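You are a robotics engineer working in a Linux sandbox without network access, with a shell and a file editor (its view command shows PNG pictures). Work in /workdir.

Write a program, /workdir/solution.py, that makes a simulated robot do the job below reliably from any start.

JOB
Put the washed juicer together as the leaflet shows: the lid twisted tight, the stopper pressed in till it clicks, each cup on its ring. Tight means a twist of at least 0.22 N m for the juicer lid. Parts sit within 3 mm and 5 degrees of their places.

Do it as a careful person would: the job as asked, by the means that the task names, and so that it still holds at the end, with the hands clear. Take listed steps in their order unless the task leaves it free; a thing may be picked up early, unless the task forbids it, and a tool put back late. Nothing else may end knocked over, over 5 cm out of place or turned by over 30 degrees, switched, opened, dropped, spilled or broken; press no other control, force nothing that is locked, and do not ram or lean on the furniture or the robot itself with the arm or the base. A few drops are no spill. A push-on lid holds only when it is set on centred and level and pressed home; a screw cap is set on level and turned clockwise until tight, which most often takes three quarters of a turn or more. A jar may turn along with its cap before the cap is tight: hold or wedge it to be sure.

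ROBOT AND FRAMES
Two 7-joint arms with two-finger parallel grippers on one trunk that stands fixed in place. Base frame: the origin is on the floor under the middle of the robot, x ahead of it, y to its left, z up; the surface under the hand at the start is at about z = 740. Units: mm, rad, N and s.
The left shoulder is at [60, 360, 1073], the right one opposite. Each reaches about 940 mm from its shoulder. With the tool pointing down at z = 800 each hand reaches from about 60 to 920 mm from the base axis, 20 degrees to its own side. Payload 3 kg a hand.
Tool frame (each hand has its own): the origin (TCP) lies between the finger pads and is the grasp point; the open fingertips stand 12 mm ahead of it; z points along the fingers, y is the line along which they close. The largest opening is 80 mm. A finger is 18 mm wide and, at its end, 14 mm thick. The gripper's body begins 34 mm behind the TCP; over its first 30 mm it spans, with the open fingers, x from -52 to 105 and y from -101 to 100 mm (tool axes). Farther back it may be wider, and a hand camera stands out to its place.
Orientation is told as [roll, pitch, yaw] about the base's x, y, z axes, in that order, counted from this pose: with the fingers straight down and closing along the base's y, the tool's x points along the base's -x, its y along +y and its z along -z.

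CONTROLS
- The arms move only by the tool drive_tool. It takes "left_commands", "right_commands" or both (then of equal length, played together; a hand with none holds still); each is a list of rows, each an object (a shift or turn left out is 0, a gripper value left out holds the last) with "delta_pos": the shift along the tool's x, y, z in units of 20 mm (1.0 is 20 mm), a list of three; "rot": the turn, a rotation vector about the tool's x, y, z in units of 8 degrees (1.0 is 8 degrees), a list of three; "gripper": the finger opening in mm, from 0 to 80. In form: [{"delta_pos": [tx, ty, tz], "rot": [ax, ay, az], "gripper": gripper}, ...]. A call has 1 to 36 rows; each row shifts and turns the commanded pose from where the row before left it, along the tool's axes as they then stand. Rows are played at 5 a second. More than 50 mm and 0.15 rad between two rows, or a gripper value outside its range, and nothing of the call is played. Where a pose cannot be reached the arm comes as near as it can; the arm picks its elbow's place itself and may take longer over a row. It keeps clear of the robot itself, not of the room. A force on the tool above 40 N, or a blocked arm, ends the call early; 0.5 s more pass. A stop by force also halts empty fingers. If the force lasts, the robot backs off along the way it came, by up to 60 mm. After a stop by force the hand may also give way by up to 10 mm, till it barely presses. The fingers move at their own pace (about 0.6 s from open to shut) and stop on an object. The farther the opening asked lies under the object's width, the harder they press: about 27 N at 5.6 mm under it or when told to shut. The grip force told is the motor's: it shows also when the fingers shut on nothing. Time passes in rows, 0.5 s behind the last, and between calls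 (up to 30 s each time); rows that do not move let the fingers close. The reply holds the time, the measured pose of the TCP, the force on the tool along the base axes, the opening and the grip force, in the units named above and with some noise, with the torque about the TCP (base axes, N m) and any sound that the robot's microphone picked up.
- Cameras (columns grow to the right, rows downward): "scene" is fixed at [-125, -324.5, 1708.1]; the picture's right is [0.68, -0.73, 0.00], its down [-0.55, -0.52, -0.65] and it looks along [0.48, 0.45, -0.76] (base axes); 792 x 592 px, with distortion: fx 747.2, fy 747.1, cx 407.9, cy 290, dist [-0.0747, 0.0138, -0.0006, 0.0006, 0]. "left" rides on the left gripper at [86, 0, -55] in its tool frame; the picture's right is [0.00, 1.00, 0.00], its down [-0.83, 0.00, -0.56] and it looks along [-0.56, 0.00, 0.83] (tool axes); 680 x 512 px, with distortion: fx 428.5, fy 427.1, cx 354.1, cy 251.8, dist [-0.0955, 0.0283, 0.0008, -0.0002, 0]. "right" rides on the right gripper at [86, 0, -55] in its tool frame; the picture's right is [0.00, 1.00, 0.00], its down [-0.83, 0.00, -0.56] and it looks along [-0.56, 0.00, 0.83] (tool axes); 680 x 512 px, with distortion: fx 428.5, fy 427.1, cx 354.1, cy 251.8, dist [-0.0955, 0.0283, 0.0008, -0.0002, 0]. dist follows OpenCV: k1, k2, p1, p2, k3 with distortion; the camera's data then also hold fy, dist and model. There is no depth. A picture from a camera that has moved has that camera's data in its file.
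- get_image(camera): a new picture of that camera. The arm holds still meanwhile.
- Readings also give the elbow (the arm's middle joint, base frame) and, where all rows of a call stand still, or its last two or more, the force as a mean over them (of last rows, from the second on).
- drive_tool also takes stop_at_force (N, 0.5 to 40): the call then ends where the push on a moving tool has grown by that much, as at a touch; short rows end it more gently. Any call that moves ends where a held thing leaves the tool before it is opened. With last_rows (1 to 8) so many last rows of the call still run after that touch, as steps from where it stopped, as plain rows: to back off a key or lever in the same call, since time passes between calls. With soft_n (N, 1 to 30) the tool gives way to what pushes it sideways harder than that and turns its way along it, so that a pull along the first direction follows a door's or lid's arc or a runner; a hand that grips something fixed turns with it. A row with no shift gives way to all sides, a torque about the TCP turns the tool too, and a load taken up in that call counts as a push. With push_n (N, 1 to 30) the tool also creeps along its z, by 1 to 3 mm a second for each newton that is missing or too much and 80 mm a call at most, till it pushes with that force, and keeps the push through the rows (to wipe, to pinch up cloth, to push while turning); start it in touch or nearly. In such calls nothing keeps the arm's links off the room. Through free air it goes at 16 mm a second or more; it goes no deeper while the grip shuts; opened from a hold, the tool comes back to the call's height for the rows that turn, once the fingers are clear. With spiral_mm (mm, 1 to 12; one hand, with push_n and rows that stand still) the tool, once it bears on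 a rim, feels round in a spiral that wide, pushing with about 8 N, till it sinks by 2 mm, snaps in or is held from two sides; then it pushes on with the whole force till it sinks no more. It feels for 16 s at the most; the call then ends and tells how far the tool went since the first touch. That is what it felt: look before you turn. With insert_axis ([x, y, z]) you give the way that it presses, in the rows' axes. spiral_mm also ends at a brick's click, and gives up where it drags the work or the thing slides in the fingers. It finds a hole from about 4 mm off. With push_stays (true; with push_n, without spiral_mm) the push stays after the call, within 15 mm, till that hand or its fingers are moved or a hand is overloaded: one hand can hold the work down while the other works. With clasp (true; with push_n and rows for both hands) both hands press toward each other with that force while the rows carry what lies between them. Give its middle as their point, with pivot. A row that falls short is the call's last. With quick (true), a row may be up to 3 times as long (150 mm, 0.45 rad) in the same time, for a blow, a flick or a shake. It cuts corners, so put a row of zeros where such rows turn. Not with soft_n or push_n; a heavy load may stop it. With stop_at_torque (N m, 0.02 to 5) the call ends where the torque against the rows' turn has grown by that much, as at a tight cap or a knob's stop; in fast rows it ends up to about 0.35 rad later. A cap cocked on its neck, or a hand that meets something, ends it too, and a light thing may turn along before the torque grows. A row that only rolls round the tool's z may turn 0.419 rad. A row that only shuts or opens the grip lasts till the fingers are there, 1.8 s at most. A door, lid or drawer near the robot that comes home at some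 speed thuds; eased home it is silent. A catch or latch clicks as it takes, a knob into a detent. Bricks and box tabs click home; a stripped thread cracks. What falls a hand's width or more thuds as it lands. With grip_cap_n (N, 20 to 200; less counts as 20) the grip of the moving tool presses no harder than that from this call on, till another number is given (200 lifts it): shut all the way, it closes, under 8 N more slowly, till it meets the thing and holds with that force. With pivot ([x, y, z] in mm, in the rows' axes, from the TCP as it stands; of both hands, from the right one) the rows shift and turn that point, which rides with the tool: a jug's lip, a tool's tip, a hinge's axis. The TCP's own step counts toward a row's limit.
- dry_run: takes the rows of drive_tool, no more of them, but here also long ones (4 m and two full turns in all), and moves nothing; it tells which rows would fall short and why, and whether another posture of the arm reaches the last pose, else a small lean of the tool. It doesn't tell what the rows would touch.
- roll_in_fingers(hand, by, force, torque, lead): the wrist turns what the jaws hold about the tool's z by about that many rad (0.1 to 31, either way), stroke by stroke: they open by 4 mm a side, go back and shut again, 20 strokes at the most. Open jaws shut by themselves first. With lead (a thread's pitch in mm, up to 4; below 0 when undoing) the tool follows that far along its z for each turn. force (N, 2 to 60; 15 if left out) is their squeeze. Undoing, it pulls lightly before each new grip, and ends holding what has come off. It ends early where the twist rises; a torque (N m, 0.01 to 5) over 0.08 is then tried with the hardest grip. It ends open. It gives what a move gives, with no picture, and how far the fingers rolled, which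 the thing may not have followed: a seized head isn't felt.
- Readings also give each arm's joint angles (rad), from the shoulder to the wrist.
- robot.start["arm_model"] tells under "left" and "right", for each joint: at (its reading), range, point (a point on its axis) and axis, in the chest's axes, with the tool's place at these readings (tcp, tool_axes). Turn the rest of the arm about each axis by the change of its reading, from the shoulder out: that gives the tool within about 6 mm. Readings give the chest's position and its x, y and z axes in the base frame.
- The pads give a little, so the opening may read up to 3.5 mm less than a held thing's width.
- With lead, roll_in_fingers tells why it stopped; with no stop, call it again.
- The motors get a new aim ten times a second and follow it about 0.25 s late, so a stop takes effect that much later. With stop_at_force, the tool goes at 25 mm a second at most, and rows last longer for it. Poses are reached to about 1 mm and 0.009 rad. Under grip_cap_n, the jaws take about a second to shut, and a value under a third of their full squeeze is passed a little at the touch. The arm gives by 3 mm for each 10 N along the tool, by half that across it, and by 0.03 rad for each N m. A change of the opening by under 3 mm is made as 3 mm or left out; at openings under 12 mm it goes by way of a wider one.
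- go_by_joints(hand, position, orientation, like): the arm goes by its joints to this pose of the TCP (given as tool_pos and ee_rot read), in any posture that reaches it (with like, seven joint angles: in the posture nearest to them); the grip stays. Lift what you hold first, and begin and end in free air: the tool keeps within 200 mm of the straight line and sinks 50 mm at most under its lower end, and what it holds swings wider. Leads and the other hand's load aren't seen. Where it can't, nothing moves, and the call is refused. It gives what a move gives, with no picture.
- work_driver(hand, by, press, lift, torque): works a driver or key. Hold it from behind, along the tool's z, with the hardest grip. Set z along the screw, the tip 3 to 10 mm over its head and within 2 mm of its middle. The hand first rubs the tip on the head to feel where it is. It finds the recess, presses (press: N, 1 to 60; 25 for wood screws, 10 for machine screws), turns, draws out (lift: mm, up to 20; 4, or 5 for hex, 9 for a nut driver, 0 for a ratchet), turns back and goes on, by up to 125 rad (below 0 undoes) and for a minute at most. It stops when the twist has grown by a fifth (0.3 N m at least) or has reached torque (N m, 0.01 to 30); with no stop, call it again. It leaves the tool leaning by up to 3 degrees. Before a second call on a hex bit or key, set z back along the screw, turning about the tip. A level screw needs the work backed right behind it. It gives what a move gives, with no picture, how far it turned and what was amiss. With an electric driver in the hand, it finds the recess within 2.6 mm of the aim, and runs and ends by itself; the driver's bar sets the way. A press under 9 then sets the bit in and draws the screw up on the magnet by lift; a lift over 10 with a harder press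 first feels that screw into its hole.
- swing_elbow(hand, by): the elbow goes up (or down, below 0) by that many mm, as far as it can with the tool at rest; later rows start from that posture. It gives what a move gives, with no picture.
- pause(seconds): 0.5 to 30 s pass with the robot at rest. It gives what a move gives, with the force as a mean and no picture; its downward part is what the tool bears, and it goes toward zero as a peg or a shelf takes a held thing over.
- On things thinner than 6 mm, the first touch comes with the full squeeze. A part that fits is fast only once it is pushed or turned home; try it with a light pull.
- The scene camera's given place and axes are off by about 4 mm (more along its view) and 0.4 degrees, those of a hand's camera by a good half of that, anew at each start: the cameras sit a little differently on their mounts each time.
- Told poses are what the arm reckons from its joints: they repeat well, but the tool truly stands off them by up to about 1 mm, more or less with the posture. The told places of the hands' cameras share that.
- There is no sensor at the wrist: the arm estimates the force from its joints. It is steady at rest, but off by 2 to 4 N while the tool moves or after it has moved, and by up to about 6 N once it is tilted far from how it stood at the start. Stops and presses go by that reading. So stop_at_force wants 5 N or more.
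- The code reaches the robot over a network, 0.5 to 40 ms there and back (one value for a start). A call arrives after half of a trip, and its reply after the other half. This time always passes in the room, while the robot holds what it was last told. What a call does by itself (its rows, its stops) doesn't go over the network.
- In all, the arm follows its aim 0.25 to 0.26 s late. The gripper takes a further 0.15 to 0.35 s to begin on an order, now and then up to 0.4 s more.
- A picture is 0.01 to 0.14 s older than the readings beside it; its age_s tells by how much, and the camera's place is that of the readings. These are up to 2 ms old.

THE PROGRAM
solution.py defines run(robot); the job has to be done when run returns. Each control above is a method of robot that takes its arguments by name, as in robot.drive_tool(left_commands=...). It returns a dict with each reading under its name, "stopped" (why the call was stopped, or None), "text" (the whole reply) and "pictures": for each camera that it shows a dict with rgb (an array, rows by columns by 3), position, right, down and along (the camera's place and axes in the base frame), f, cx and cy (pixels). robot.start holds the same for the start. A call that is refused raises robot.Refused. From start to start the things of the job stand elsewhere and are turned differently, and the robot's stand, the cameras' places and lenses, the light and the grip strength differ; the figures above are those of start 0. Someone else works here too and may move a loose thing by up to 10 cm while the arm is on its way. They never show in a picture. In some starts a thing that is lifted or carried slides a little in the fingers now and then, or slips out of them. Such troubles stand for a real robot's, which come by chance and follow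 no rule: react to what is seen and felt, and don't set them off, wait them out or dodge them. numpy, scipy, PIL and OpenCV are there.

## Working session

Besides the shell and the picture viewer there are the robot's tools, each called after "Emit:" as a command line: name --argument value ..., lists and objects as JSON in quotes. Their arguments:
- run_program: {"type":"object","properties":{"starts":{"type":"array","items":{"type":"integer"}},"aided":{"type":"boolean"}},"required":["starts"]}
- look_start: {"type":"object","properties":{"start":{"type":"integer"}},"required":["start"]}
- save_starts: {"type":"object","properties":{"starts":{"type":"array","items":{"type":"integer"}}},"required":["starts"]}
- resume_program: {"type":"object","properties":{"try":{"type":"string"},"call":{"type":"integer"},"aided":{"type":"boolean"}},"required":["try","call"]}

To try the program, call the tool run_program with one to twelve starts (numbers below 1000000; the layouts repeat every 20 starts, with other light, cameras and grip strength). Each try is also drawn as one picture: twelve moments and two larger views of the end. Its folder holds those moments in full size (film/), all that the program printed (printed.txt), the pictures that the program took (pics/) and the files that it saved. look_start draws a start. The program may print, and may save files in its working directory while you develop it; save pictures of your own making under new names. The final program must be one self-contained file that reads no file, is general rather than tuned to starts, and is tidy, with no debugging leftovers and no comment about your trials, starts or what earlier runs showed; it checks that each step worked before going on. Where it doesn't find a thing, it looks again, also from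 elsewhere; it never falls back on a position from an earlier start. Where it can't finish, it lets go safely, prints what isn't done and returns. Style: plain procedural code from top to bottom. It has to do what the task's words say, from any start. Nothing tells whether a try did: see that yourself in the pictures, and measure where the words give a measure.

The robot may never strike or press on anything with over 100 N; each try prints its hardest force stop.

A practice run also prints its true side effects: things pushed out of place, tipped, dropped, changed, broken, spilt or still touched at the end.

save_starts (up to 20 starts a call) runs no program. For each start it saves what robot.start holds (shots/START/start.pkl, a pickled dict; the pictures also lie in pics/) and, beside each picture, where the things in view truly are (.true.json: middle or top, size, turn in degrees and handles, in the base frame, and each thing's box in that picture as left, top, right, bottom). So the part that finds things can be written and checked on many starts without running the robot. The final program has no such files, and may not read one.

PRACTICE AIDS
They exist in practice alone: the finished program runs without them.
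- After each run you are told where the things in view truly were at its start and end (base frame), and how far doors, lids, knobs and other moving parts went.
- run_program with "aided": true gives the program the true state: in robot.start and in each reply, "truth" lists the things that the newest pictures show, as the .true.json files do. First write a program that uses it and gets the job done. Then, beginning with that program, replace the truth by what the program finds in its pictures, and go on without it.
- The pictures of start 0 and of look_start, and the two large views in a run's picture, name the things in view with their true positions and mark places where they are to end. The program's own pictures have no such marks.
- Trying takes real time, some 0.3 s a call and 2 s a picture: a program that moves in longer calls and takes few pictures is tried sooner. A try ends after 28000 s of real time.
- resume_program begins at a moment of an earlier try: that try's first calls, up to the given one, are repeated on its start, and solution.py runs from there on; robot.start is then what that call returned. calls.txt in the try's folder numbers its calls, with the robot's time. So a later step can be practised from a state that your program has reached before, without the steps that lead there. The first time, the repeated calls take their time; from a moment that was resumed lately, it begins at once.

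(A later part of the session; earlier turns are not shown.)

View /workdir/pics/m0.png

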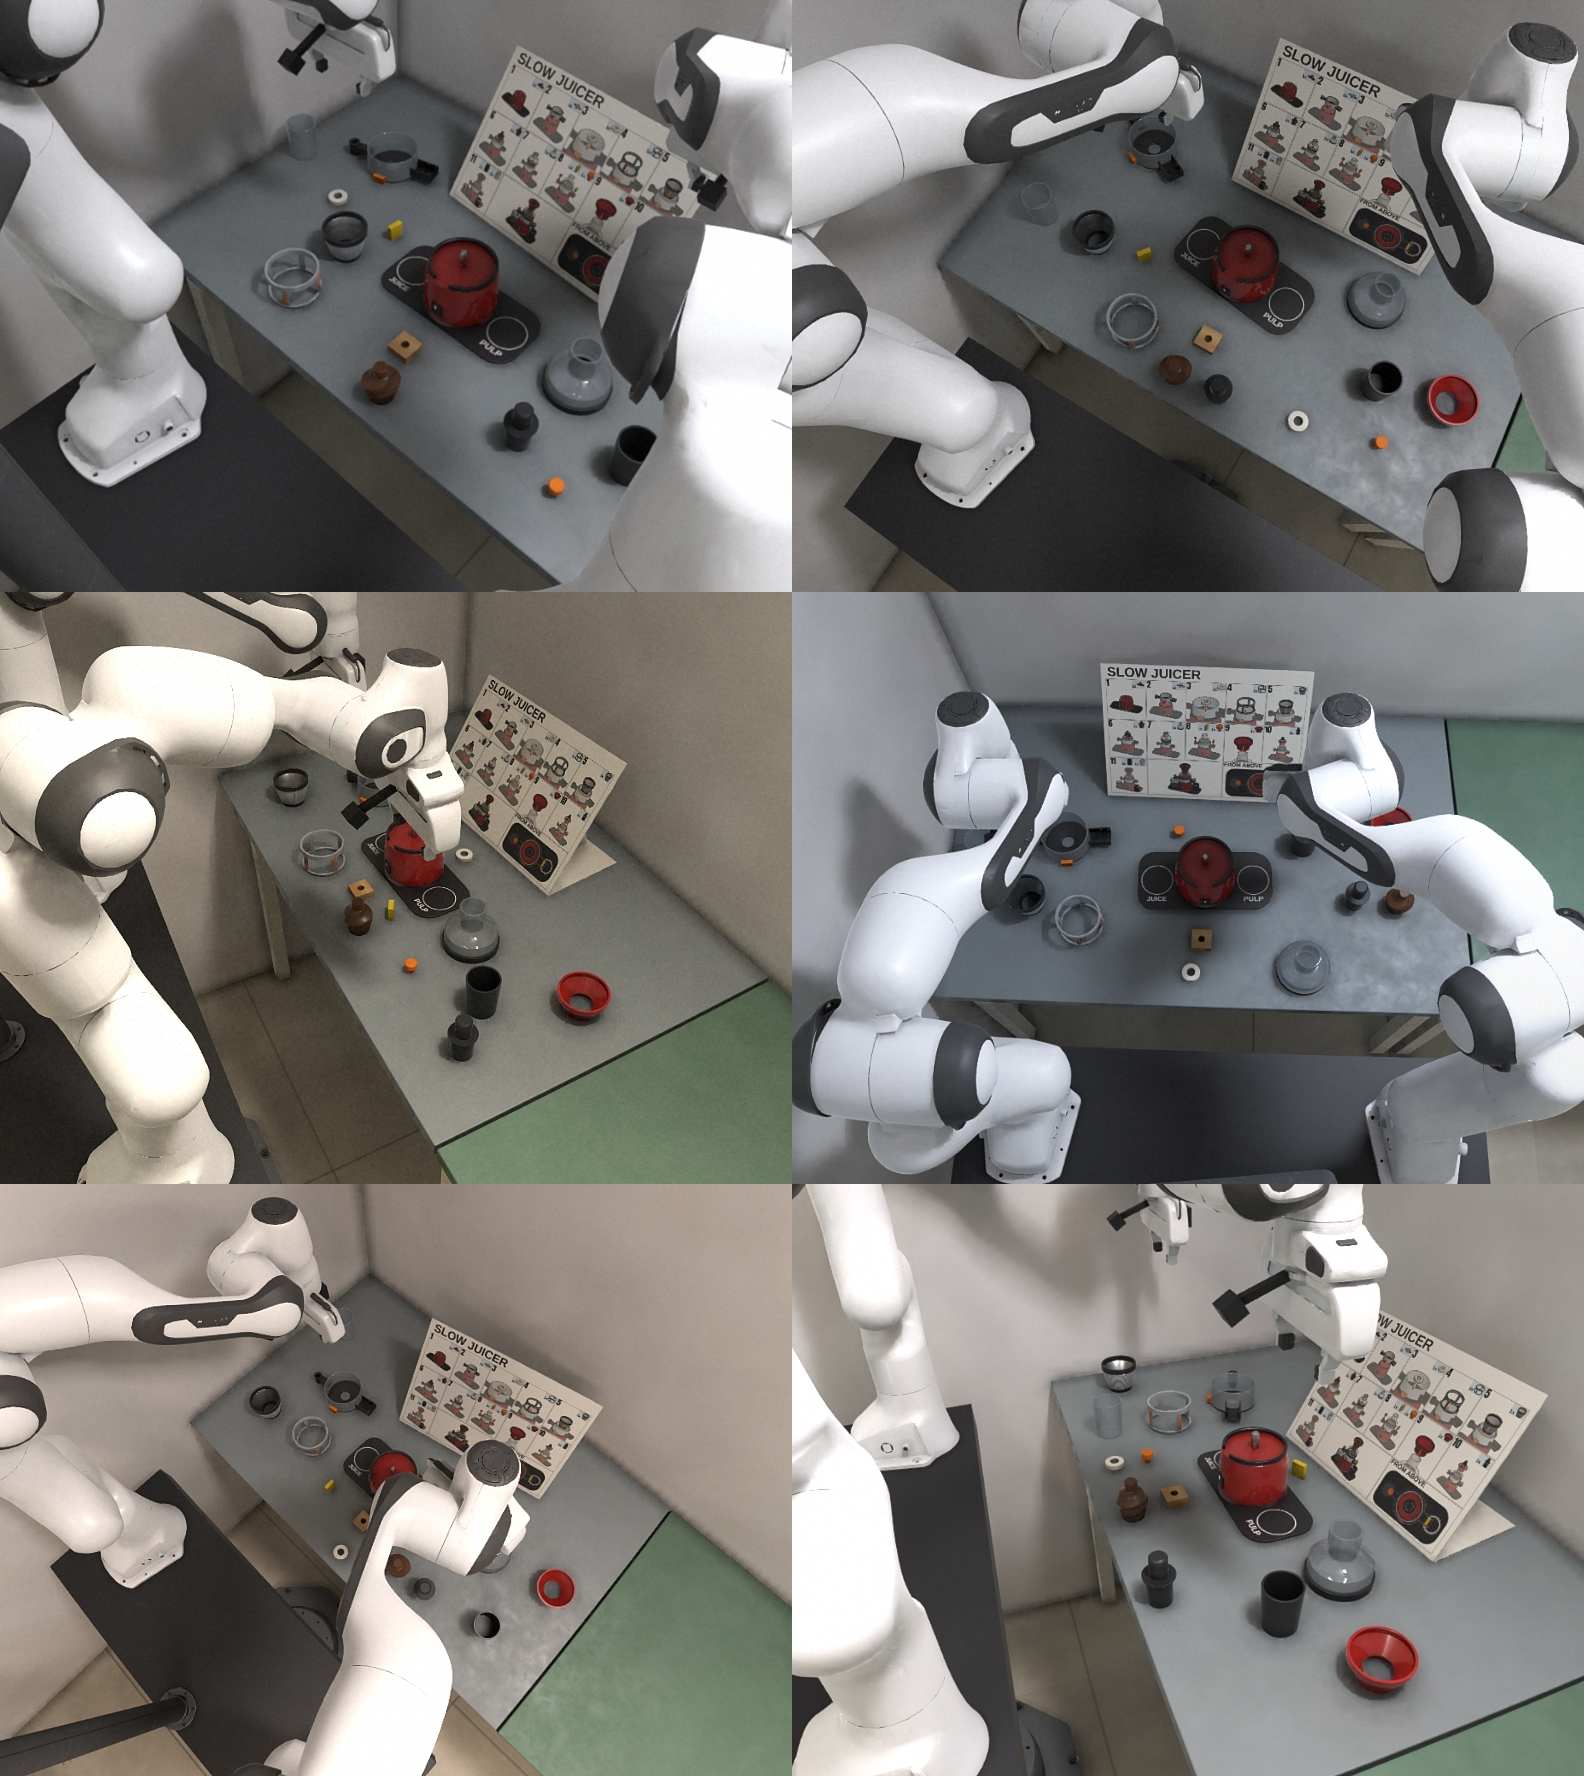

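```bash
cd /workdir; cat > dump2.py <<'E'
import json,glob,pickle,numpy as np
import collections
T=collections.defaultdict(dict)
for s in range(20):
    for c in ('scene','left','right'):
        d=json.load(open(f'shots/{s}/pics/000_{c}.true.json'))
        for t in d['things']: T[t['name']][s]=t
for n in T:
    print(n, set(tuple(t['size']) for t in T[n].values()), set(t['tilt'] for t in T[n].values()), set(tuple(t['foot_top_z']) for t in T[n].values()))
    print('   ',' '.join('%d:(%d,%d,%d)'%(s,t['centre'][0],t['centre'][1],t['yaw']) for s,t in T[n].items()))
for s in range(20):
    d=pickle.load(open(f'shots/{s}/start.pkl','rb'))
    print(s,d['left_tool_pos'],d['right_tool_pos'],d['left_ee_rot'],d['right_ee_rot'],d['chest position'],d['arm_model']['left']['point'][0], d['pictures']['left']['f'],d['pictures']['left']['rgb'].shape)
E
python3 dump2.py
```

```text
juicer motor {(280.0, 130.0, 126.0)} {0} {(740.0, 866.0)}
    0:(520,150,-90) 1:(536,107,-98) 2:(661,61,-88) 3:(518,47,-88) 4:(557,13,-91) 5:(626,-21,-90) 6:(528,-15,-89) 7:(512,45,-92) 8:(655,97,-88) 9:(697,72,-76) 10:(530,7,-89) 11:(568,36,-91) 12:(741,106,-90) 13:(520,0,-90) 14:(596,-10,-92) 15:(512,59,-90) 16:(605,6,-93) 17:(626,-43,100) 18:(568,31,-80) 19:(560,56,-81)
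juicer bowl {(194.0, 106.0, 50.0)} {0} {(740.0, 790.0)}
    0:(694,478,-77) 1:(690,415,-118) 2:(713,340,-68) 3:(594,347,-85) 4:(644,291,-80) 5:(716,300,-112) 6:(575,342,-94) 7:(597,325,-112) 8:(821,393,0) 9:(831,360,114) 10:(573,289,-87) 11:(581,318,-72) 12:(936,383,-88) 13:(691,330,-174) 14:(688,264,-82) 15:(568,322,-2) 16:(638,302,-93) 17:(691,246,-84) 18:(610,300,180) 19:(681,389,-8)
shaft seal {(35.0, 35.0, 12.0)} {0} {(740.0, 752.0)}
    0:(557,485,69) 1:(336,-111,107) 2:(776,51,7) 3:(317,69,-78) 4:(343,-13,-55) 5:(411,142,143) 6:(311,233,-86) 7:(334,-54,-166) 8:(479,172,-111) 9:(468,16,-164) 10:(311,32,117) 11:(372,114,92) 12:(492,-86,-62) 13:(323,257,-173) 14:(702,88,-89) 15:(603,-125,74) 16:(733,-19,0) 17:(509,333,-140) 18:(440,-34,-92) 19:(309,1,-100)
sweeper cage {(92.0, 92.0, 55.0)} {0} {(740.0, 795.0)}
    0:(352,377,120) 1:(341,234,-150) 2:(507,174,-168) 3:(412,297,-90) 4:(499,254,69) 5:(558,257,99) 6:(348,129,160) 7:(343,191,-141) 8:(538,336,-156) 9:(568,375,175) 10:(337,246,93) 11:(395,245,-93) 12:(547,223,-130) 13:(483,238,-130) 14:(444,267,85) 15:(351,298,-47) 16:(479,251,-151) 17:(559,217,86) 18:(434,300,-58) 19:(462,287,-7)
juice strainer {(78.0, 78.0, 64.0)} {0} {(740.0, 804.0)}
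    0:(473,375,1) 1:(450,390,-52) 2:(530,413,52) 3:(455,407,174) 4:(479,406,130) 5:(500,452,-91) 7:(447,358,84) 8:(409,536,94) 9:(459,152,-151) 10:(342,379,44) 11:(377,491,-93) 12:(576,469,89) 13:(372,415,128) 14:(476,390,-35) 15:(446,450,127) 16:(777,427,17) 17:(450,118,-86) 18:(381,147,-89) 19:(331,274,-83)
juicer auger {(58.0, 58.0, 74.0)} {0} {(740.0, 814.0)}
    0:(301,121,107) 1:(302,119,89) 2:(491,-35,-101) 3:(476,-349,-97) 4:(413,-139,-95) 5:(406,-13,-141) 6:(387,-130,84) 7:(320,-417,59) 8:(489,-52,144) 9:(536,-112,-163) 10:(348,-95,61) 11:(370,-208,86) 12:(650,-151,88) 13:(339,78,115) 14:(443,-148,-7) 15:(354,-188,-178) 17:(437,-207,110) 18:(546,-320,-113) 19:(393,-256,169)
feed hopper {(88.0, 88.0, 45.0)} {0} {(740.0, 785.0)}
    0:(742,-275,156) 1:(498,-328,-68) 2:(749,-387,112) 3:(642,-343,-63) 4:(624,-441,-54) 5:(618,-442,71) 6:(459,-422,94) 7:(616,-390,175) 8:(670,-340,-155) 9:(861,-345,118) 10:(369,-196,178) 11:(678,-346,167) 12:(661,-402,139) 13:(500,-383,110) 14:(772,-332,-25) 15:(577,-359,-142) 16:(840,-284,9) 17:(861,-362,70) 18:(713,-341,-87) 19:(657,-364,133)
food pusher {(50.0, 50.0, 88.0)} {0} {(740.0, 828.0)}
    0:(378,-80,-86) 1:(308,35,18) 2:(520,-369,93) 3:(480,-261,22) 4:(415,-221,-75) 5:(392,-216,-176) 6:(375,-231,-73) 7:(464,-340,-124) 8:(531,-148,-12) 9:(504,-245,131) 10:(496,-426,33) 11:(466,-181,32) 12:(545,-158,-3) 13:(648,-377,-26) 14:(419,-298,115) 15:(386,-60,165) 16:(471,-244,-120) 17:(412,-5,-86) 18:(434,-350,-51) 19:(397,-46,-91)
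pulp gate {(10.0, 27.0, 32.0)} {0} {(740.0, 772.0)}
    0:(559,338,-96) 1:(468,291,54) 2:(561,-34,149) 3:(741,-212,28) 4:(441,125,94) 5:(725,-9,26) 6:(630,-99,-168) 7:(388,-14,179) 8:(415,186,-77) 9:(544,208,97) 10:(636,5,-37) 11:(665,122,-126) 12:(569,-80,-158) 13:(304,153,-103) 14:(526,159,-98) 15:(408,-154,0) 16:(410,34,-29) 17:(418,-103,-102) 18:(489,-226,-31) 19:(293,-326,136)
juice cup {(59.0, 59.0, 76.0)} {0} {(740.0, 816.0)}
    0:(608,638,-71) 1:(449,518,-92) 2:(716,512,43) 3:(563,513,70) 4:(792,436,165) 5:(430,265,-53) 6:(608,499,-8) 7:(418,493,52) 8:(542,489,154) 9:(644,495,156) 10:(528,468,-78) 11:(497,517,13) 12:(613,364,-129) 13:(503,364,-119) 14:(842,354,23) 15:(662,505,25) 16:(460,365,104) 17:(573,447,-120) 18:(674,487,34) 19:(493,429,-28)
pulp cup {(59.0, 59.0, 76.0)} {0} {(740.0, 816.0)}
    0:(446,-225,95) 1:(463,-204,-43) 2:(597,-305,178) 3:(606,-157,-52) 4:(450,-375,176) 5:(536,-318,12) 6:(480,-236,-57) 7:(426,-224,-53) 8:(512,-338,75) 9:(608,-332,34) 10:(387,-447,-82) 11:(497,-353,30) 12:(760,-289,-100) 13:(368,-144,175) 14:(553,-392,-152) 15:(424,-333,97) 16:(433,-391,-161) 17:(454,-382,178) 18:(380,-198,164) 19:(419,-409,-98)
juicer lid {(107.0, 107.0, 95.0)} {0} {(740.0, 835.0)}
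    0:(516,-89,98) 1:(612,-136,104) 2:(661,-165,-105) 3:(333,-154,96) 4:(592,-271,84) 5:(663,-264,80) 6:(597,-266,83) 7:(555,-222,88) 8:(653,-164,78) 9:(678,-171,2) 10:(514,-278,153) 11:(619,-187,-101) 12:(780,-169,79) 13:(526,-243,-167) 14:(613,-253,-136) 15:(489,-179,86) 16:(631,-228,-4) 17:(590,-349,-6) 18:(607,-194,178) 19:(540,-192,23)
spout stopper {(22.0, 22.0, 24.0)} {0} {(740.0, 764.0)}
    0:(348,-168,-92) 1:(374,-253,101) 2:(529,-175,-39) 3:(625,106,138) 4:(595,-171,141) 5:(474,134,65) 6:(290,2,-96) 7:(624,18,166) 8:(539,43,-1) 9:(662,264,1) 10:(347,85,-12) 11:(411,-33,-171) 12:(595,-261,78) 13:(617,-74,102) 14:(558,199,-15) 15:(341,132,-141) 16:(472,71,122) 17:(437,218,-64) 18:(416,-86,-18) 19:(662,277,50)
juicer leaflet {(420.0, 193.0, 265.0)} {0} {(740.0, 1005.0)}
    0:(787,120,-95) 1:(802,22,-90) 2:(939,87,-85) 3:(806,56,-91) 4:(832,-55,-78) 6:(772,40,-94) 7:(768,-74,-92) 9:(924,0,-94) 10:(767,20,-91) 11:(813,125,-84) 13:(773,33,-92) 14:(899,25,-92) 15:(792,100,-90) 18:(858,23,-95) 19:(788,12,-95)
stopper block {(40.0, 40.0, 18.0)} {0} {(740.0, 758.0)}
    0:(385,150,-90) 2:(535,50,-90) 3:(385,50,-90) 4:(435,0,-90) 8:(485,100,-90) 9:(535,50,-90) 10:(385,0,-90) 11:(435,50,-90) 12:(585,50,-90) 13:(385,0,-90) 14:(485,0,-90) 15:(385,50,-90) 16:(485,0,-90) 17:(485,0,-90) 18:(435,50,-90) 19:(385,50,-90)
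0 [530.8, 420.0, 1058.6] [674.5, -151.6, 1066.4] [0.0, 0.0, 0.0] [0.0, -0.002, 0.002] [-0.0, 0.0, 1072.9] [60.0, 360.0, 0.0] 428.5 (512, 680, 3)
1 [542.3, 311.6, 1119.5] [662.8, -121.7, 1083.6] [-0.002, 0.002, 0.0] [0.0, 0.0, 0.0] [-0.1, 0.1, 1073.0] [60.0, 360.0, 0.0] 428.5 (512, 680, 3)
2 [610.0, 284.0, 1043.2] [523.7, -190.9, 1070.9] [0.0, 0.0, 0.0] [0.002, 0.004, -0.005] [0.1, 0.0, 1073.0] [60.0, 360.0, 0.0] 428.5 (512, 680, 3)
3 [488.9, 366.9, 1097.0] [545.1, -148.7, 1037.4] [0.0, 0.0, 0.002] [0.0, 0.0, 0.0] [0.2, -0.0, 1073.0] [60.0, 360.0, 0.0] 428.5 (512, 680, 3)
4 [620.8, 308.3, 1068.5] [544.4, -198.1, 1038.5] [0.0, 0.0, 0.0] [0.0, 0.0, 0.0] [-0.1, 0.0, 1073.1] [60.0, 360.0, 0.0] 428.5 (512, 680, 3)
5 [589.4, 358.7, 1072.4] [563.8, -261.2, 1123.1] [0.0, -0.002, 0.002] [0.0, 0.002, 0.002] [-0.0, 0.0, 1073.0] [60.0, 360.0, 0.0] 428.5 (512, 680, 3)
6 [529.2, 333.6, 1061.9] [627.4, -278.2, 1113.2] [0.0, 0.0, 0.0] [0.0, 0.0, 0.0] [-0.0, -0.0, 1073.0] [60.0, 360.0, 0.0] 428.5 (512, 680, 3)
7 [558.9, 350.8, 1044.4] [652.6, -223.1, 1044.3] [0.0, 0.0, 0.002] [0.0, 0.0, 0.0] [-0.1, -0.1, 1073.1] [60.0, 360.0, 0.0] 428.5 (512, 680, 3)
8 [461.1, 273.4, 1046.6] [405.5, -62.9, 1084.1] [0.0, 0.0, 0.0] [0.0, 0.0, 0.002] [-0.1, -0.1, 1073.0] [60.0, 360.0, 0.0] 428.5 (512, 680, 3)
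9 [497.8, 398.3, 1034.6] [614.4, -171.0, 1081.3] [0.0, 0.002, 0.002] [0.0, 0.0, 0.002] [0.0, -0.1, 1073.0] [60.0, 360.0, 0.0] 428.5 (512, 680, 3)
10 [490.2, 297.4, 1027.4] [619.5, -155.6, 1034.7] [0.0, 0.0, 0.0] [0.0, 0.0, 0.0] [-0.0, -0.0, 1073.0] [60.0, 360.0, 0.0] 428.5 (512, 680, 3)
11 [473.6, 275.6, 1075.8] [581.3, -155.0, 1024.8] [0.0, 0.0, 0.0] [0.0, 0.0, 0.0] [-0.2, -0.0, 1073.0] [60.0, 360.0, 0.0] 428.5 (512, 680, 3)
12 [493.0, 217.7, 1044.8] [527.2, -153.0, 1111.3] [0.0, 0.002, -0.002] [0.003, -0.004, -0.002] [0.1, -0.1, 1073.1] [60.0, 360.0, 0.0] 428.5 (512, 680, 3)
13 [589.4, 257.2, 1048.6] [603.7, -266.2, 1049.3] [0.0, 0.0, 0.002] [0.0, 0.0, 0.002] [0.1, -0.1, 1073.0] [60.0, 360.0, 0.0] 428.5 (512, 680, 3)
14 [595.8, 276.8, 1110.3] [662.6, -131.5, 1071.2] [0.0, 0.0, 0.0] [0.0, 0.0, 0.002] [-0.1, -0.1, 1072.9] [60.0, 360.0, 0.0] 428.5 (512, 680, 3)
15 [534.5, 362.9, 1115.7] [540.6, -37.9, 1042.9] [0.0, 0.0, 0.002] [0.0, 0.0, 0.0] [-0.1, -0.0, 1073.0] [60.0, 360.0, 0.0] 428.5 (512, 680, 3)
16 [581.8, 307.7, 1049.6] [544.0, -104.3, 1083.3] [0.0, 0.0, 0.0] [-0.002, 0.002, 0.0] [0.0, 0.2, 1073.1] [60.0, 360.0, 0.0] 428.5 (512, 680, 3)
17 [544.4, 298.1, 1054.3] [520.1, -185.3, 1121.3] [0.0, 0.0, 0.0] [-0.002, 0.0, 0.002] [0.1, -0.0, 1073.1] [60.0, 360.0, 0.0] 428.5 (512, 680, 3)
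18 [515.0, 241.8, 1088.3] [633.8, -196.5, 1079.8] [0.0, 0.0, 0.0] [0.0, 0.0, 0.0] [0.1, 0.1, 1073.0] [60.0, 360.0, 0.0] 428.5 (512, 680, 3)
19 [457.2, 306.7, 1040.6] [552.7, -160.9, 1045.1] [0.0, 0.0, 0.0] [0.0, 0.002, 0.004] [0.0, 0.1, 1073.1] [60.0, 360.0, 0.0] 428.5 (512, 680, 3)
```

Emit:
look_start --start 3

```text
time: 0.0
left_tool_pos: [488.9, 366.9, 1097.0]
left_ee_rot: [0.0, 0.0, 0.002]
left_ft_force: [0.0, 0.0, 0.0]
left_wrist_torque: [0.0, 0.0, 0.0]
left_grip_width: 80.2
left_finger_force: 0.1
left_joint angles: [0.009, -0.379, -0.023, 2.402, -0.009, 1.121, -0.007]
left_elbow: [20.1, 362.1, 1397.0]
right_tool_pos: [545.1, -148.7, 1037.4]
right_ee_rot: [0.0, 0.0, 0.0]
right_ft_force: [0.0, 0.0, 0.0]
right_wrist_torque: [0.0, 0.0, 0.0]
right_grip_width: 80.2
right_finger_force: 0.0
right_joint angles: [0.29, -0.019, 0.12, 2.183, 0.003, 0.977, 0.408]
right_elbow: [130.2, -329.0, 1389.9]
chest position: [0.2, -0.0, 1073.0]
chest axes: [[1.0, 0.0004, 0.0], [-0.0004, 1.0, 0.0], [0.0, 0.0, 1.0]]
pictures: runs/002_start3/pics/000_scene.png, runs/002_start3/pics/000_right.png, runs/002_start3/pics/000_left.png
```

View /workdir/runs/002_start3/pics/000_scene.png

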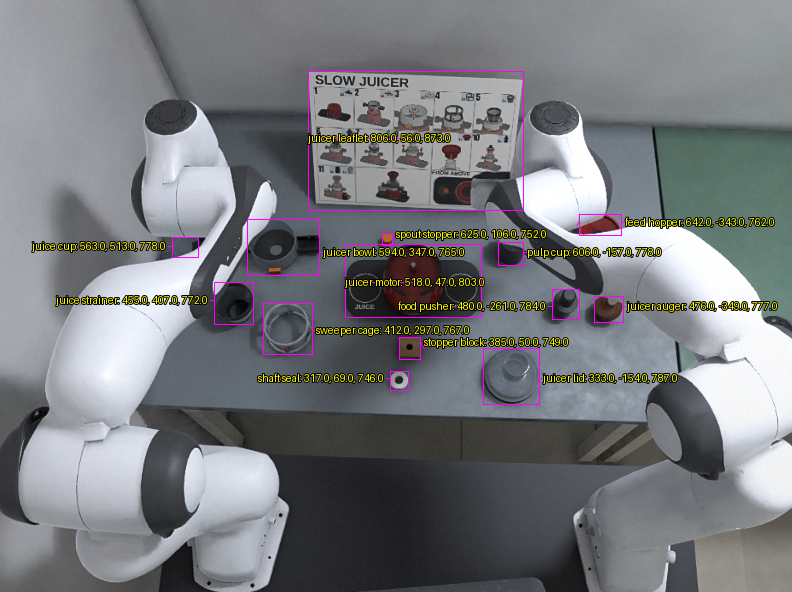

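```bash
cd /workdir; python3 -c "
from PIL import Image
im=Image.new('RGB',(396*5,296*4))
for s in range(20):
    im.paste(Image.open(f'shots/{s}/pics/000_scene.png').resize((396,296),Image.LANCZOS),((s%5)*396,(s//5)*296))
im.save(f'pics/all.png')
"
```

```text
(no output)
```

View /workdir/pics/all.png

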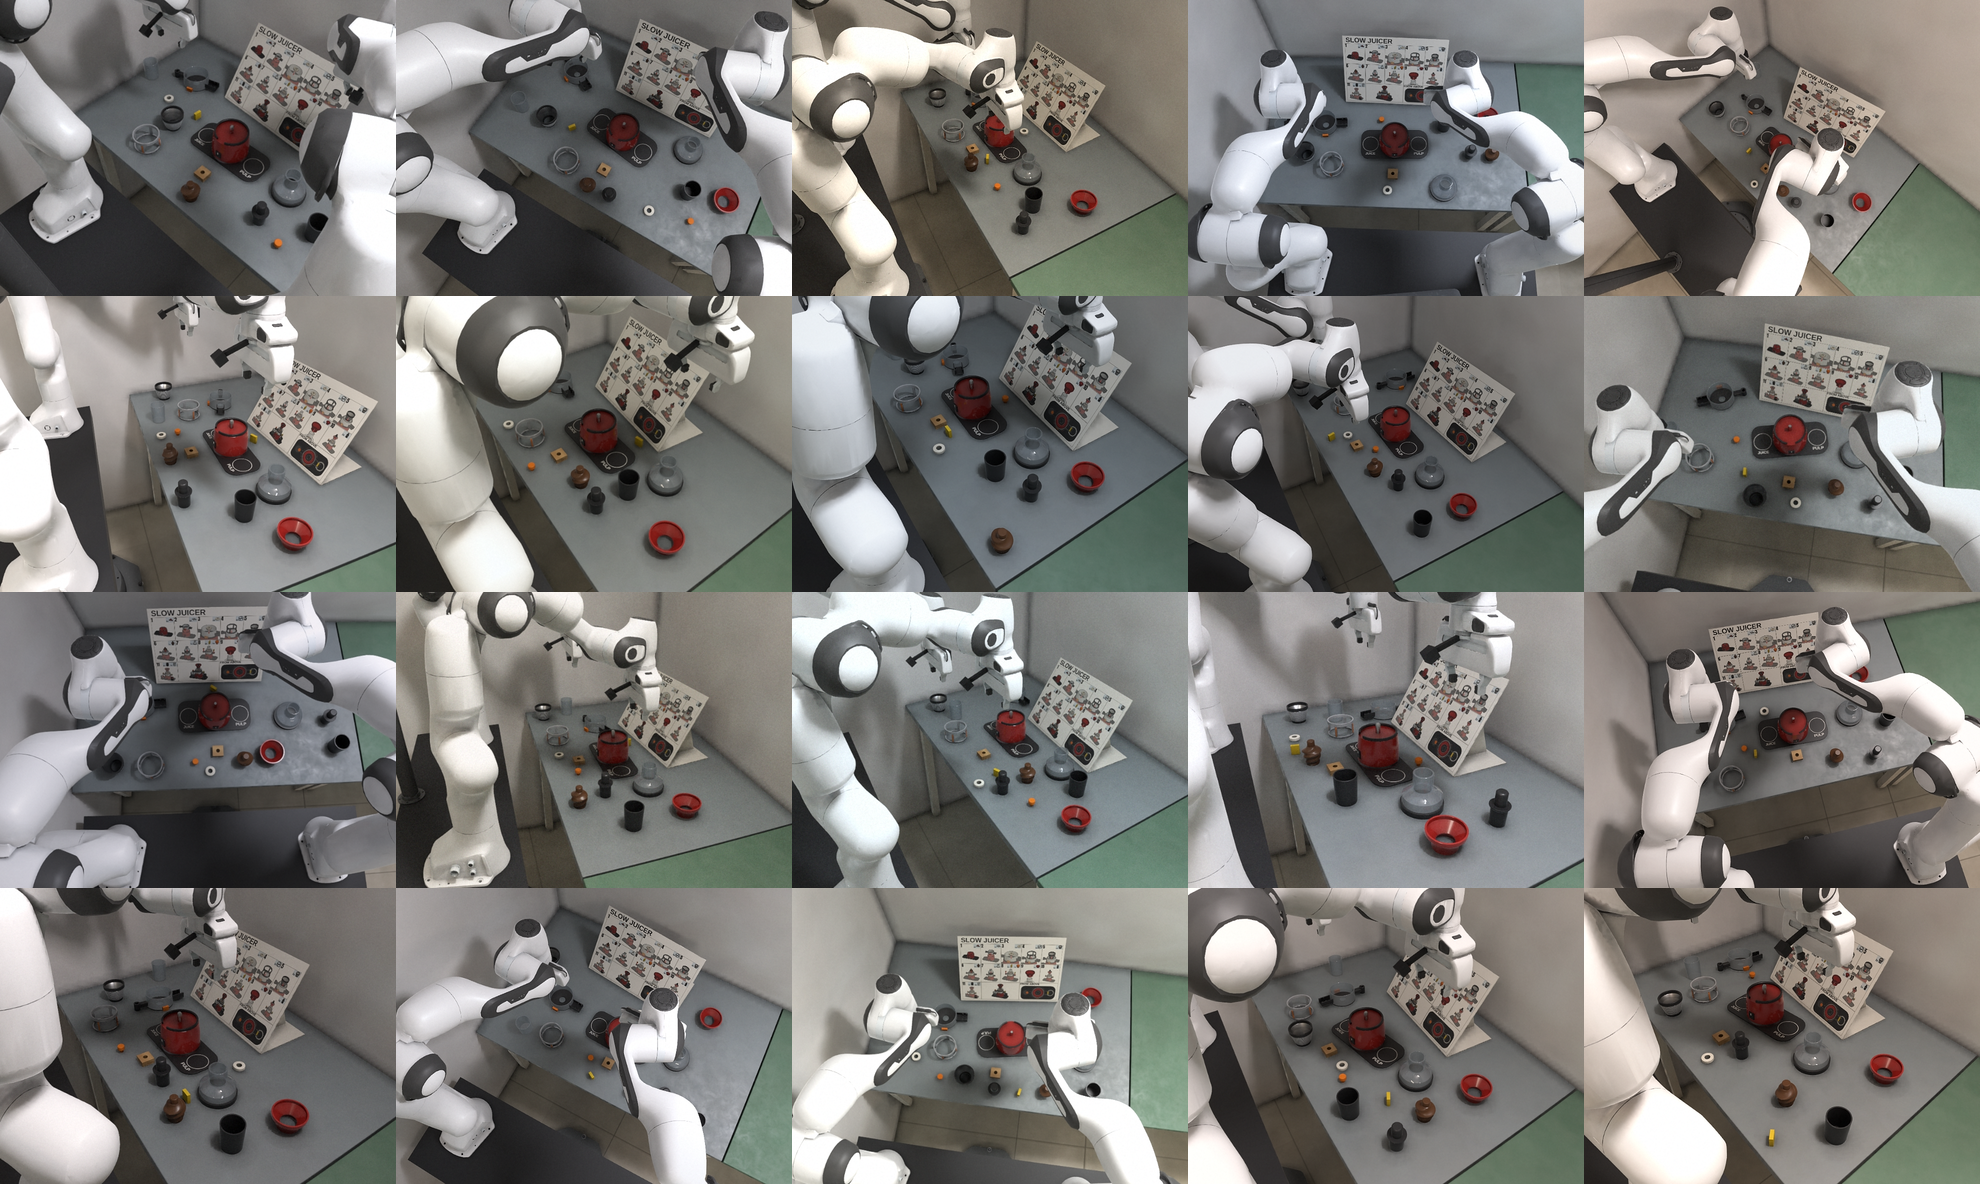

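```bash
cd /workdir; mkdir -p dev; cat > dev/lib0.py <<'E'
import numpy as np, cv2, pickle
from scipy.spatial.transform import Rotation as Rot
R0 = np.diag([-1.0, 1.0, -1.0])
S = {}
def ori(yaw=0.0, pitch=0.0, roll=0.0):
    return Rot.from_euler('xyz', [roll, pitch, yaw]).as_matrix() @ R0
def note(r):
    S['r'] = r
    return r
def pose(h):
    r = S['r']
    return np.array(r[h + '_tool_pos'], float), Rot.from_euler('xyz', r[h + '_ee_rot']).as_matrix() @ R0
def rows_to(p0, Ra, p1, Rb, step=45.0, ang=0.14, grip=None):
    rv = Rot.from_matrix(Ra.T @ Rb).as_rotvec()
    n = int(max(1, np.ceil(np.linalg.norm(p1 - p0) / step), np.ceil(np.linalg.norm(rv) / ang)))
    rows = []
    R = Ra
    for i in range(n):
        row = {'delta_pos': (R.T @ (p1 - p0) / n / 20).tolist(), 'rot': (np.degrees(rv / n) / 8).tolist()}
        if grip is not None: row['gripper'] = grip
        rows.append(row)
        R = R @ Rot.from_rotvec(rv / n).as_matrix()
    return rows
def move(h, p, R=None, step=45.0, grip=None, **kw):
    p0, Ra = pose(h)
    if R is None: R = Ra
    rows = rows_to(p0, Ra, np.array(p, float), R, step, grip=grip)
    for i in range(0, len(rows), 36):
        r = note(S['robot'].drive_tool(**{h + '_commands': rows[i:i + 36]}, **kw))
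        if r['stopped']: break
    p1, R1 = pose(h)
    print('move', h, np.round(p, 1), '->', p1, 'ang err %.3f' % Rot.from_matrix(R1.T @ R).magnitude(), 'F', r[h + '_ft_force'], 'w', r[h + '_grip_width'], r['stopped'], 't', r['time'])
    return r
def snap(cam, name):
    r = S['robot'].get_image(camera=cam)
    pic = r['pictures'][cam]
    cv2.imwrite(name + '.png', pic['rgb'][:, :, ::-1])
    pickle.dump({'pic': pic, 'truth': r.get('truth'), 'r': {k: v for k, v in r.items() if k != 'pictures'}}, open(name + '.pkl', 'wb'))
    return pic
CAM = np.array([86.0, 0, -55]); LOOK = np.array([-0.5618, 0, 0.8273])
def aim(target, dist, yaw, elev):
    """tool pose with the camera looking at target; elev = angle of view below horizontal"""
    pitch = elev - np.arctan2(0.8273, 0.5618)
    R = ori(yaw, pitch)
    c = np.array(target, float) - dist * (R @ LOOK)
    return c - R @ CAM, R
E
cat > dev/e1.py <<'E'
def run(robot):
    S['robot'] = robot; note(robot.start)
    T = {t['name']: t for t in robot.start['truth']} if isinstance(robot.start['truth'], list) else robot.start['truth']
    print(robot.start['truth'])
    L = np.array([787., 120, 873])
    yaw = np.radians(-5)
    ex = np.array([np.cos(yaw), np.sin(yaw), 0]); ey = np.array([-np.sin(yaw), np.cos(yaw), 0])
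    move('right', [500, -350, 1100], ori())
    p, R = aim(L, 400, yaw, np.radians(40))
    r = move('left', p, R); print(r.keys(), r['pictures'].keys()); print(r['text'])
    snap('left', 'leaf_all')
    up = np.array([0.6, 0, 0.8])
    k = 0
    for v in (85, 5, -75):
        for u in (130, 0, -130):
            p, R = aim(L + ey * u + up * v, 200, yaw, np.radians(42))
            move('left', p, R)
            snap('left', 'leaf_%d' % k); k += 1
E
cat dev/lib0.py dev/e1.py > solution.py
```

```text
(no output)
```

Emit:
run_program --starts '[0]' --aided true

```text
start 0: the program ran to its end; ended at 21 s after 21 calls; force stops 0; side effects: none; picture: runs/003_start0/film.png
truly, at the start (base frame, mm): juicer motor middle [520.0, 150.0, 803.0], turned -90.0 degrees; juicer bowl middle [694.0, 478.0, 765.0], turned -77.0 degrees; shaft seal middle [557.0, 485.0, 746.0], turned 69.0 degrees; sweeper cage middle [352.0, 377.0, 767.0], turned 120.0 degrees; juice strainer middle [473.0, 375.0, 772.0], turned 1.0 degrees; juicer auger middle [301.0, 121.0, 777.0], turned 107.0 degrees; feed hopper middle [742.0, -275.0, 762.0], turned 156.0 degrees; food pusher middle [378.0, -80.0, 784.0], turned -86.0 degrees; pulp gate middle [559.0, 338.0, 756.0], turned -96.0 degrees; juice cup middle [608.0, 638.0, 778.0], turned -71.0 degrees; pulp cup middle [446.0, -225.0, 778.0], turned 95.0 degrees; juicer lid middle [516.0, -89.0, 787.0], turned 98.0 degrees; spout stopper middle [348.0, -168.0, 752.0], turned -92.0 degrees; juicer leaflet middle [787.0, 120.0, 873.0], turned -95.0 degrees; stopper block middle [385.0, 150.0, 749.0], turned -90.0 degrees
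truly, at the end (base frame, mm): juicer motor middle [520.0, 150.0, 803.0], turned -90.0 degrees; juicer bowl middle [694.0, 478.0, 765.0], turned -77.0 degrees; shaft seal middle [557.0, 485.0, 746.0], turned 69.0 degrees; sweeper cage middle [352.0, 377.0, 767.0], turned 120.0 degrees; juice strainer middle [473.0, 375.0, 772.0], turned 1.0 degrees; juicer auger middle [301.0, 121.0, 777.0], turned 107.0 degrees; feed hopper middle [742.0, -275.0, 762.0], turned 156.0 degrees; food pusher middle [378.0, -80.0, 784.0], turned -86.0 degrees; pulp gate middle [559.0, 338.0, 756.0], turned -96.0 degrees; juice cup middle [608.0, 638.0, 778.0], turned -71.0 degrees; pulp cup middle [446.0, -225.0, 778.0], turned 95.0 degrees; juicer lid middle [516.0, -89.0, 787.0], turned 98.0 degrees; juicer leaflet middle [787.0, 120.0, 873.0], turned -95.0 degrees; stopper block middle [385.0, 150.0, 749.0], turned -90.0 degrees
'size': [40.0, 40.0, 18.0], 'yaw': -90.0, 'tilt': 0, 'foot_top_z': [740.0, 758.0]}]
move right [ 500 -350 1100] -> [ 500.5 -349.3 1100. ] ang err 0.003 F [-0.5, 0.2, -1.2] w 80.0 None t 2.6
move left [ 579.1  138.2 1100.6] -> [ 579.3  138.  1100.9] ang err 0.002 F [0.3, 1.9, 1.9] w 80.0 None t 4.5
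dict_keys(['stopped', 'text', 'time', 'left_tool_pos', 'left_ee_rot', 'left_ft_force', 'left_wrist_torque', 'left_grip_width', 'left_finger_force', 'left_joint angles', 'left_elbow', 'right_tool_pos', 'right_ee_rot', 'right_ft_force', 'right_wrist_torque', 'right_grip_width', 'right_finger_force', 'right_joint angles', 'right_elbow', "left joints allow a turn about the tool's z of", 'chest position', 'chest axes', 'truth', 'pictures']) dict_keys([])
time: 4.5
left_tool_pos: [579.3, 138.0, 1100.9]
left_ee_rot: [0.0, -0.275, -0.086]
left_ft_force: [0.3, 1.9, 1.9]
left_wrist_torque: [-0.08, -0.03, -0.23]
left_grip_width: 80.0
left_finger_force: 0.0
left_joint angles: [0.061, -0.103, 0.354, 2.183, -0.075, 0.796, 0.379]
left_elbow: [103.0, 329.2, 1395.0]
right_tool_pos: [500.5, -349.1, 1099.9]
right_ee_rot: [-0.002, -0.002, 0.002]
right_ft_force: [-0.5, 1.0, -0.3]
right_wrist_torque: [-0.14, -0.09, -0.13]
right_grip_width: 80.0
right_finger_force: 0.0
right_joint angles: [0.087, -0.347, -0.058, 2.363, -0.024, 1.122, 0.042]
right_elbow: [30.9, -366.8, 1398.0]
left joints allow a turn about the tool's z of: [4.014, -1.745]
chest position: [-0.0, 0.1, 1072.9]
chest axes: [[1.0, 0.0, 0.0], [0.0, 1.0, -0.0001], [0.0, 0.0001, 1.0]]
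move left [ 797.5  254.  1042. ] -> [ 797.4  254.1 1042.3] ang err 0.007 F [-1.8, 1.7, 1.4] w 80.0 None t 6.3
move left [ 786.2  124.5 1042. ] -> [ 786.9  124.5 1040.7] ang err 0.009 F [-0.9, 1.9, 0.2] w 80.0 None t 7.5
move left [ 774.9   -5.  1042. ] -> [ 773.8   -5.5 1043.4] ang err 0.005 F [-1.2, 1.6, 1.3] w 80.0 None t 8.9
move left [749.5 254.  978. ] -> [749.8 253.8 977.4] ang err 0.005 F [-0.2, 1.0, 1.5] w 80.0 None t 10.7
move left [738.2 124.5 978. ] -> [738.6 125.2 977.2] ang err 0.007 F [-1.1, 0.5, 0.9] w 80.0 None t 12.8
move left [726.9  -5.  978. ] -> [726.8  -4.7 978.7] ang err 0.004 F [-1.3, 3.2, 1.9] w 80.0 None t 14.8
move left [701.5 254.  914. ] -> [701.5 252.1 914.1] ang err 0.004 F [-0.7, 1.0, 1.4] w 80.0 None t 17.3
move left [690.2 124.5 914. ] -> [691.3 127.2 913.2] ang err 0.003 F [1.2, -0.3, 1.1] w 80.0 None t 19.3
move left [678.9  -5.  914. ] -> [679.9  -4.7 914. ] ang err 0.005 F [-1.2, 1.2, 0.9] w 80.0 None t 20.5
```

```bash
cd /workdir/runs/003_start0; ls . pics film; cat calls.txt | head -5; head -c 1200 printed.txt; python3 -c "
from PIL import Image
im=Image.new('RGB',(680*3,512*3))
for k in range(9): im.paste(Image.open(f'leaf_{k}.png').rotate(180),((k%3)*680,(k//3)*512))
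im.save('/workdir/pics/leaf.png')
Image.open('leaf_all.png').rotate(180).resize((1360,1024),Image.LANCZOS).save('/workdir/pics/leafall.png')
"
```

```text
.:
calls.txt
film
film.png
leaf_0.pkl
leaf_0.png
leaf_1.pkl
leaf_1.png
leaf_2.pkl
leaf_2.png
leaf_3.pkl
leaf_3.png
leaf_4.pkl
leaf_4.png
leaf_5.pkl
leaf_5.png
leaf_6.pkl
leaf_6.png
leaf_7.pkl
leaf_7.png
leaf_8.pkl
leaf_8.png
leaf_all.pkl
leaf_all.png
pics
printed.txt
solution.py

film:
00_0s.png
01_0s.png
02_6s.png
03_6s.png
04_6s.png
05_13s.png
06_13s.png
07_19s.png
08_19s.png
09_19s.png
10_21s.png
11_21s.png

pics:
000_left.json
000_left.png
000_right.json
000_right.png
000_scene.json
000_scene.png
003_left.json
003_left.png
006_left.json
006_left.png
008_left.json
008_left.png
010_left.json
010_left.png
012_left.json
012_left.png
015_left.json
015_left.png
017_left.json
017_left.png
019_left.json
019_left.png
022_left.json
022_left.png
024_left.json
024_left.png
1 2.6 s drive_tool
2 4.5 s drive_tool
3 4.5 s get_image
4 6.3 s drive_tool
5 6.3 s get_image
[{'name': 'juicer motor', 'centre': [520.0, 150.0, 803.0], 'size': [280.0, 130.0, 126.0], 'yaw': -90.0, 'tilt': 0, 'foot_top_z': [740.0, 866.0]}, {'name': 'juicer bowl', 'centre': [694.0, 478.0, 765.0], 'size': [194.0, 106.0, 50.0], 'yaw': -77.0, 'tilt': 0, 'foot_top_z': [740.0, 790.0]}, {'name': 'shaft seal', 'centre': [557.0, 485.0, 746.0], 'size': [35.0, 35.0, 12.0], 'yaw': 69.0, 'tilt': 0, 'foot_top_z': [740.0, 752.0]}, {'name': 'sweeper cage', 'centre': [352.0, 377.0, 767.0], 'size': [92.0, 92.0, 55.0], 'yaw': 120.0, 'tilt': 0, 'foot_top_z': [740.0, 795.0]}, {'name': 'juice strainer', 'centre': [473.0, 375.0, 772.0], 'size': [78.0, 78.0, 64.0], 'yaw': 1.0, 'tilt': 0, 'foot_top_z': [740.0, 804.0]}, {'name': 'juicer auger', 'centre': [301.0, 121.0, 777.0], 'size':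 [58.0, 58.0, 74.0], 'yaw': 107.0, 'tilt': 0, 'foot_top_z': [740.0, 814.0]}, {'name': 'feed hopper', 'centre': [742.0, -275.0, 762.0], 'size': [88.0, 88.0, 45.0], 'yaw': 156.0, 'tilt': 0, 'foot_top_z': [740.0, 785.0]}, {'name': 'food pusher', 'centre': [378.0, -80.0, 784.0], 'size': [50.0, 50.0, 88.0], 'yaw': -86.0, 'tilt': 0, 'foot_top_z': [740.0, 828.0]}, {'name': 'pulp gate', 'centre': [559.0, 338.0, 756.0], 'size': 
```

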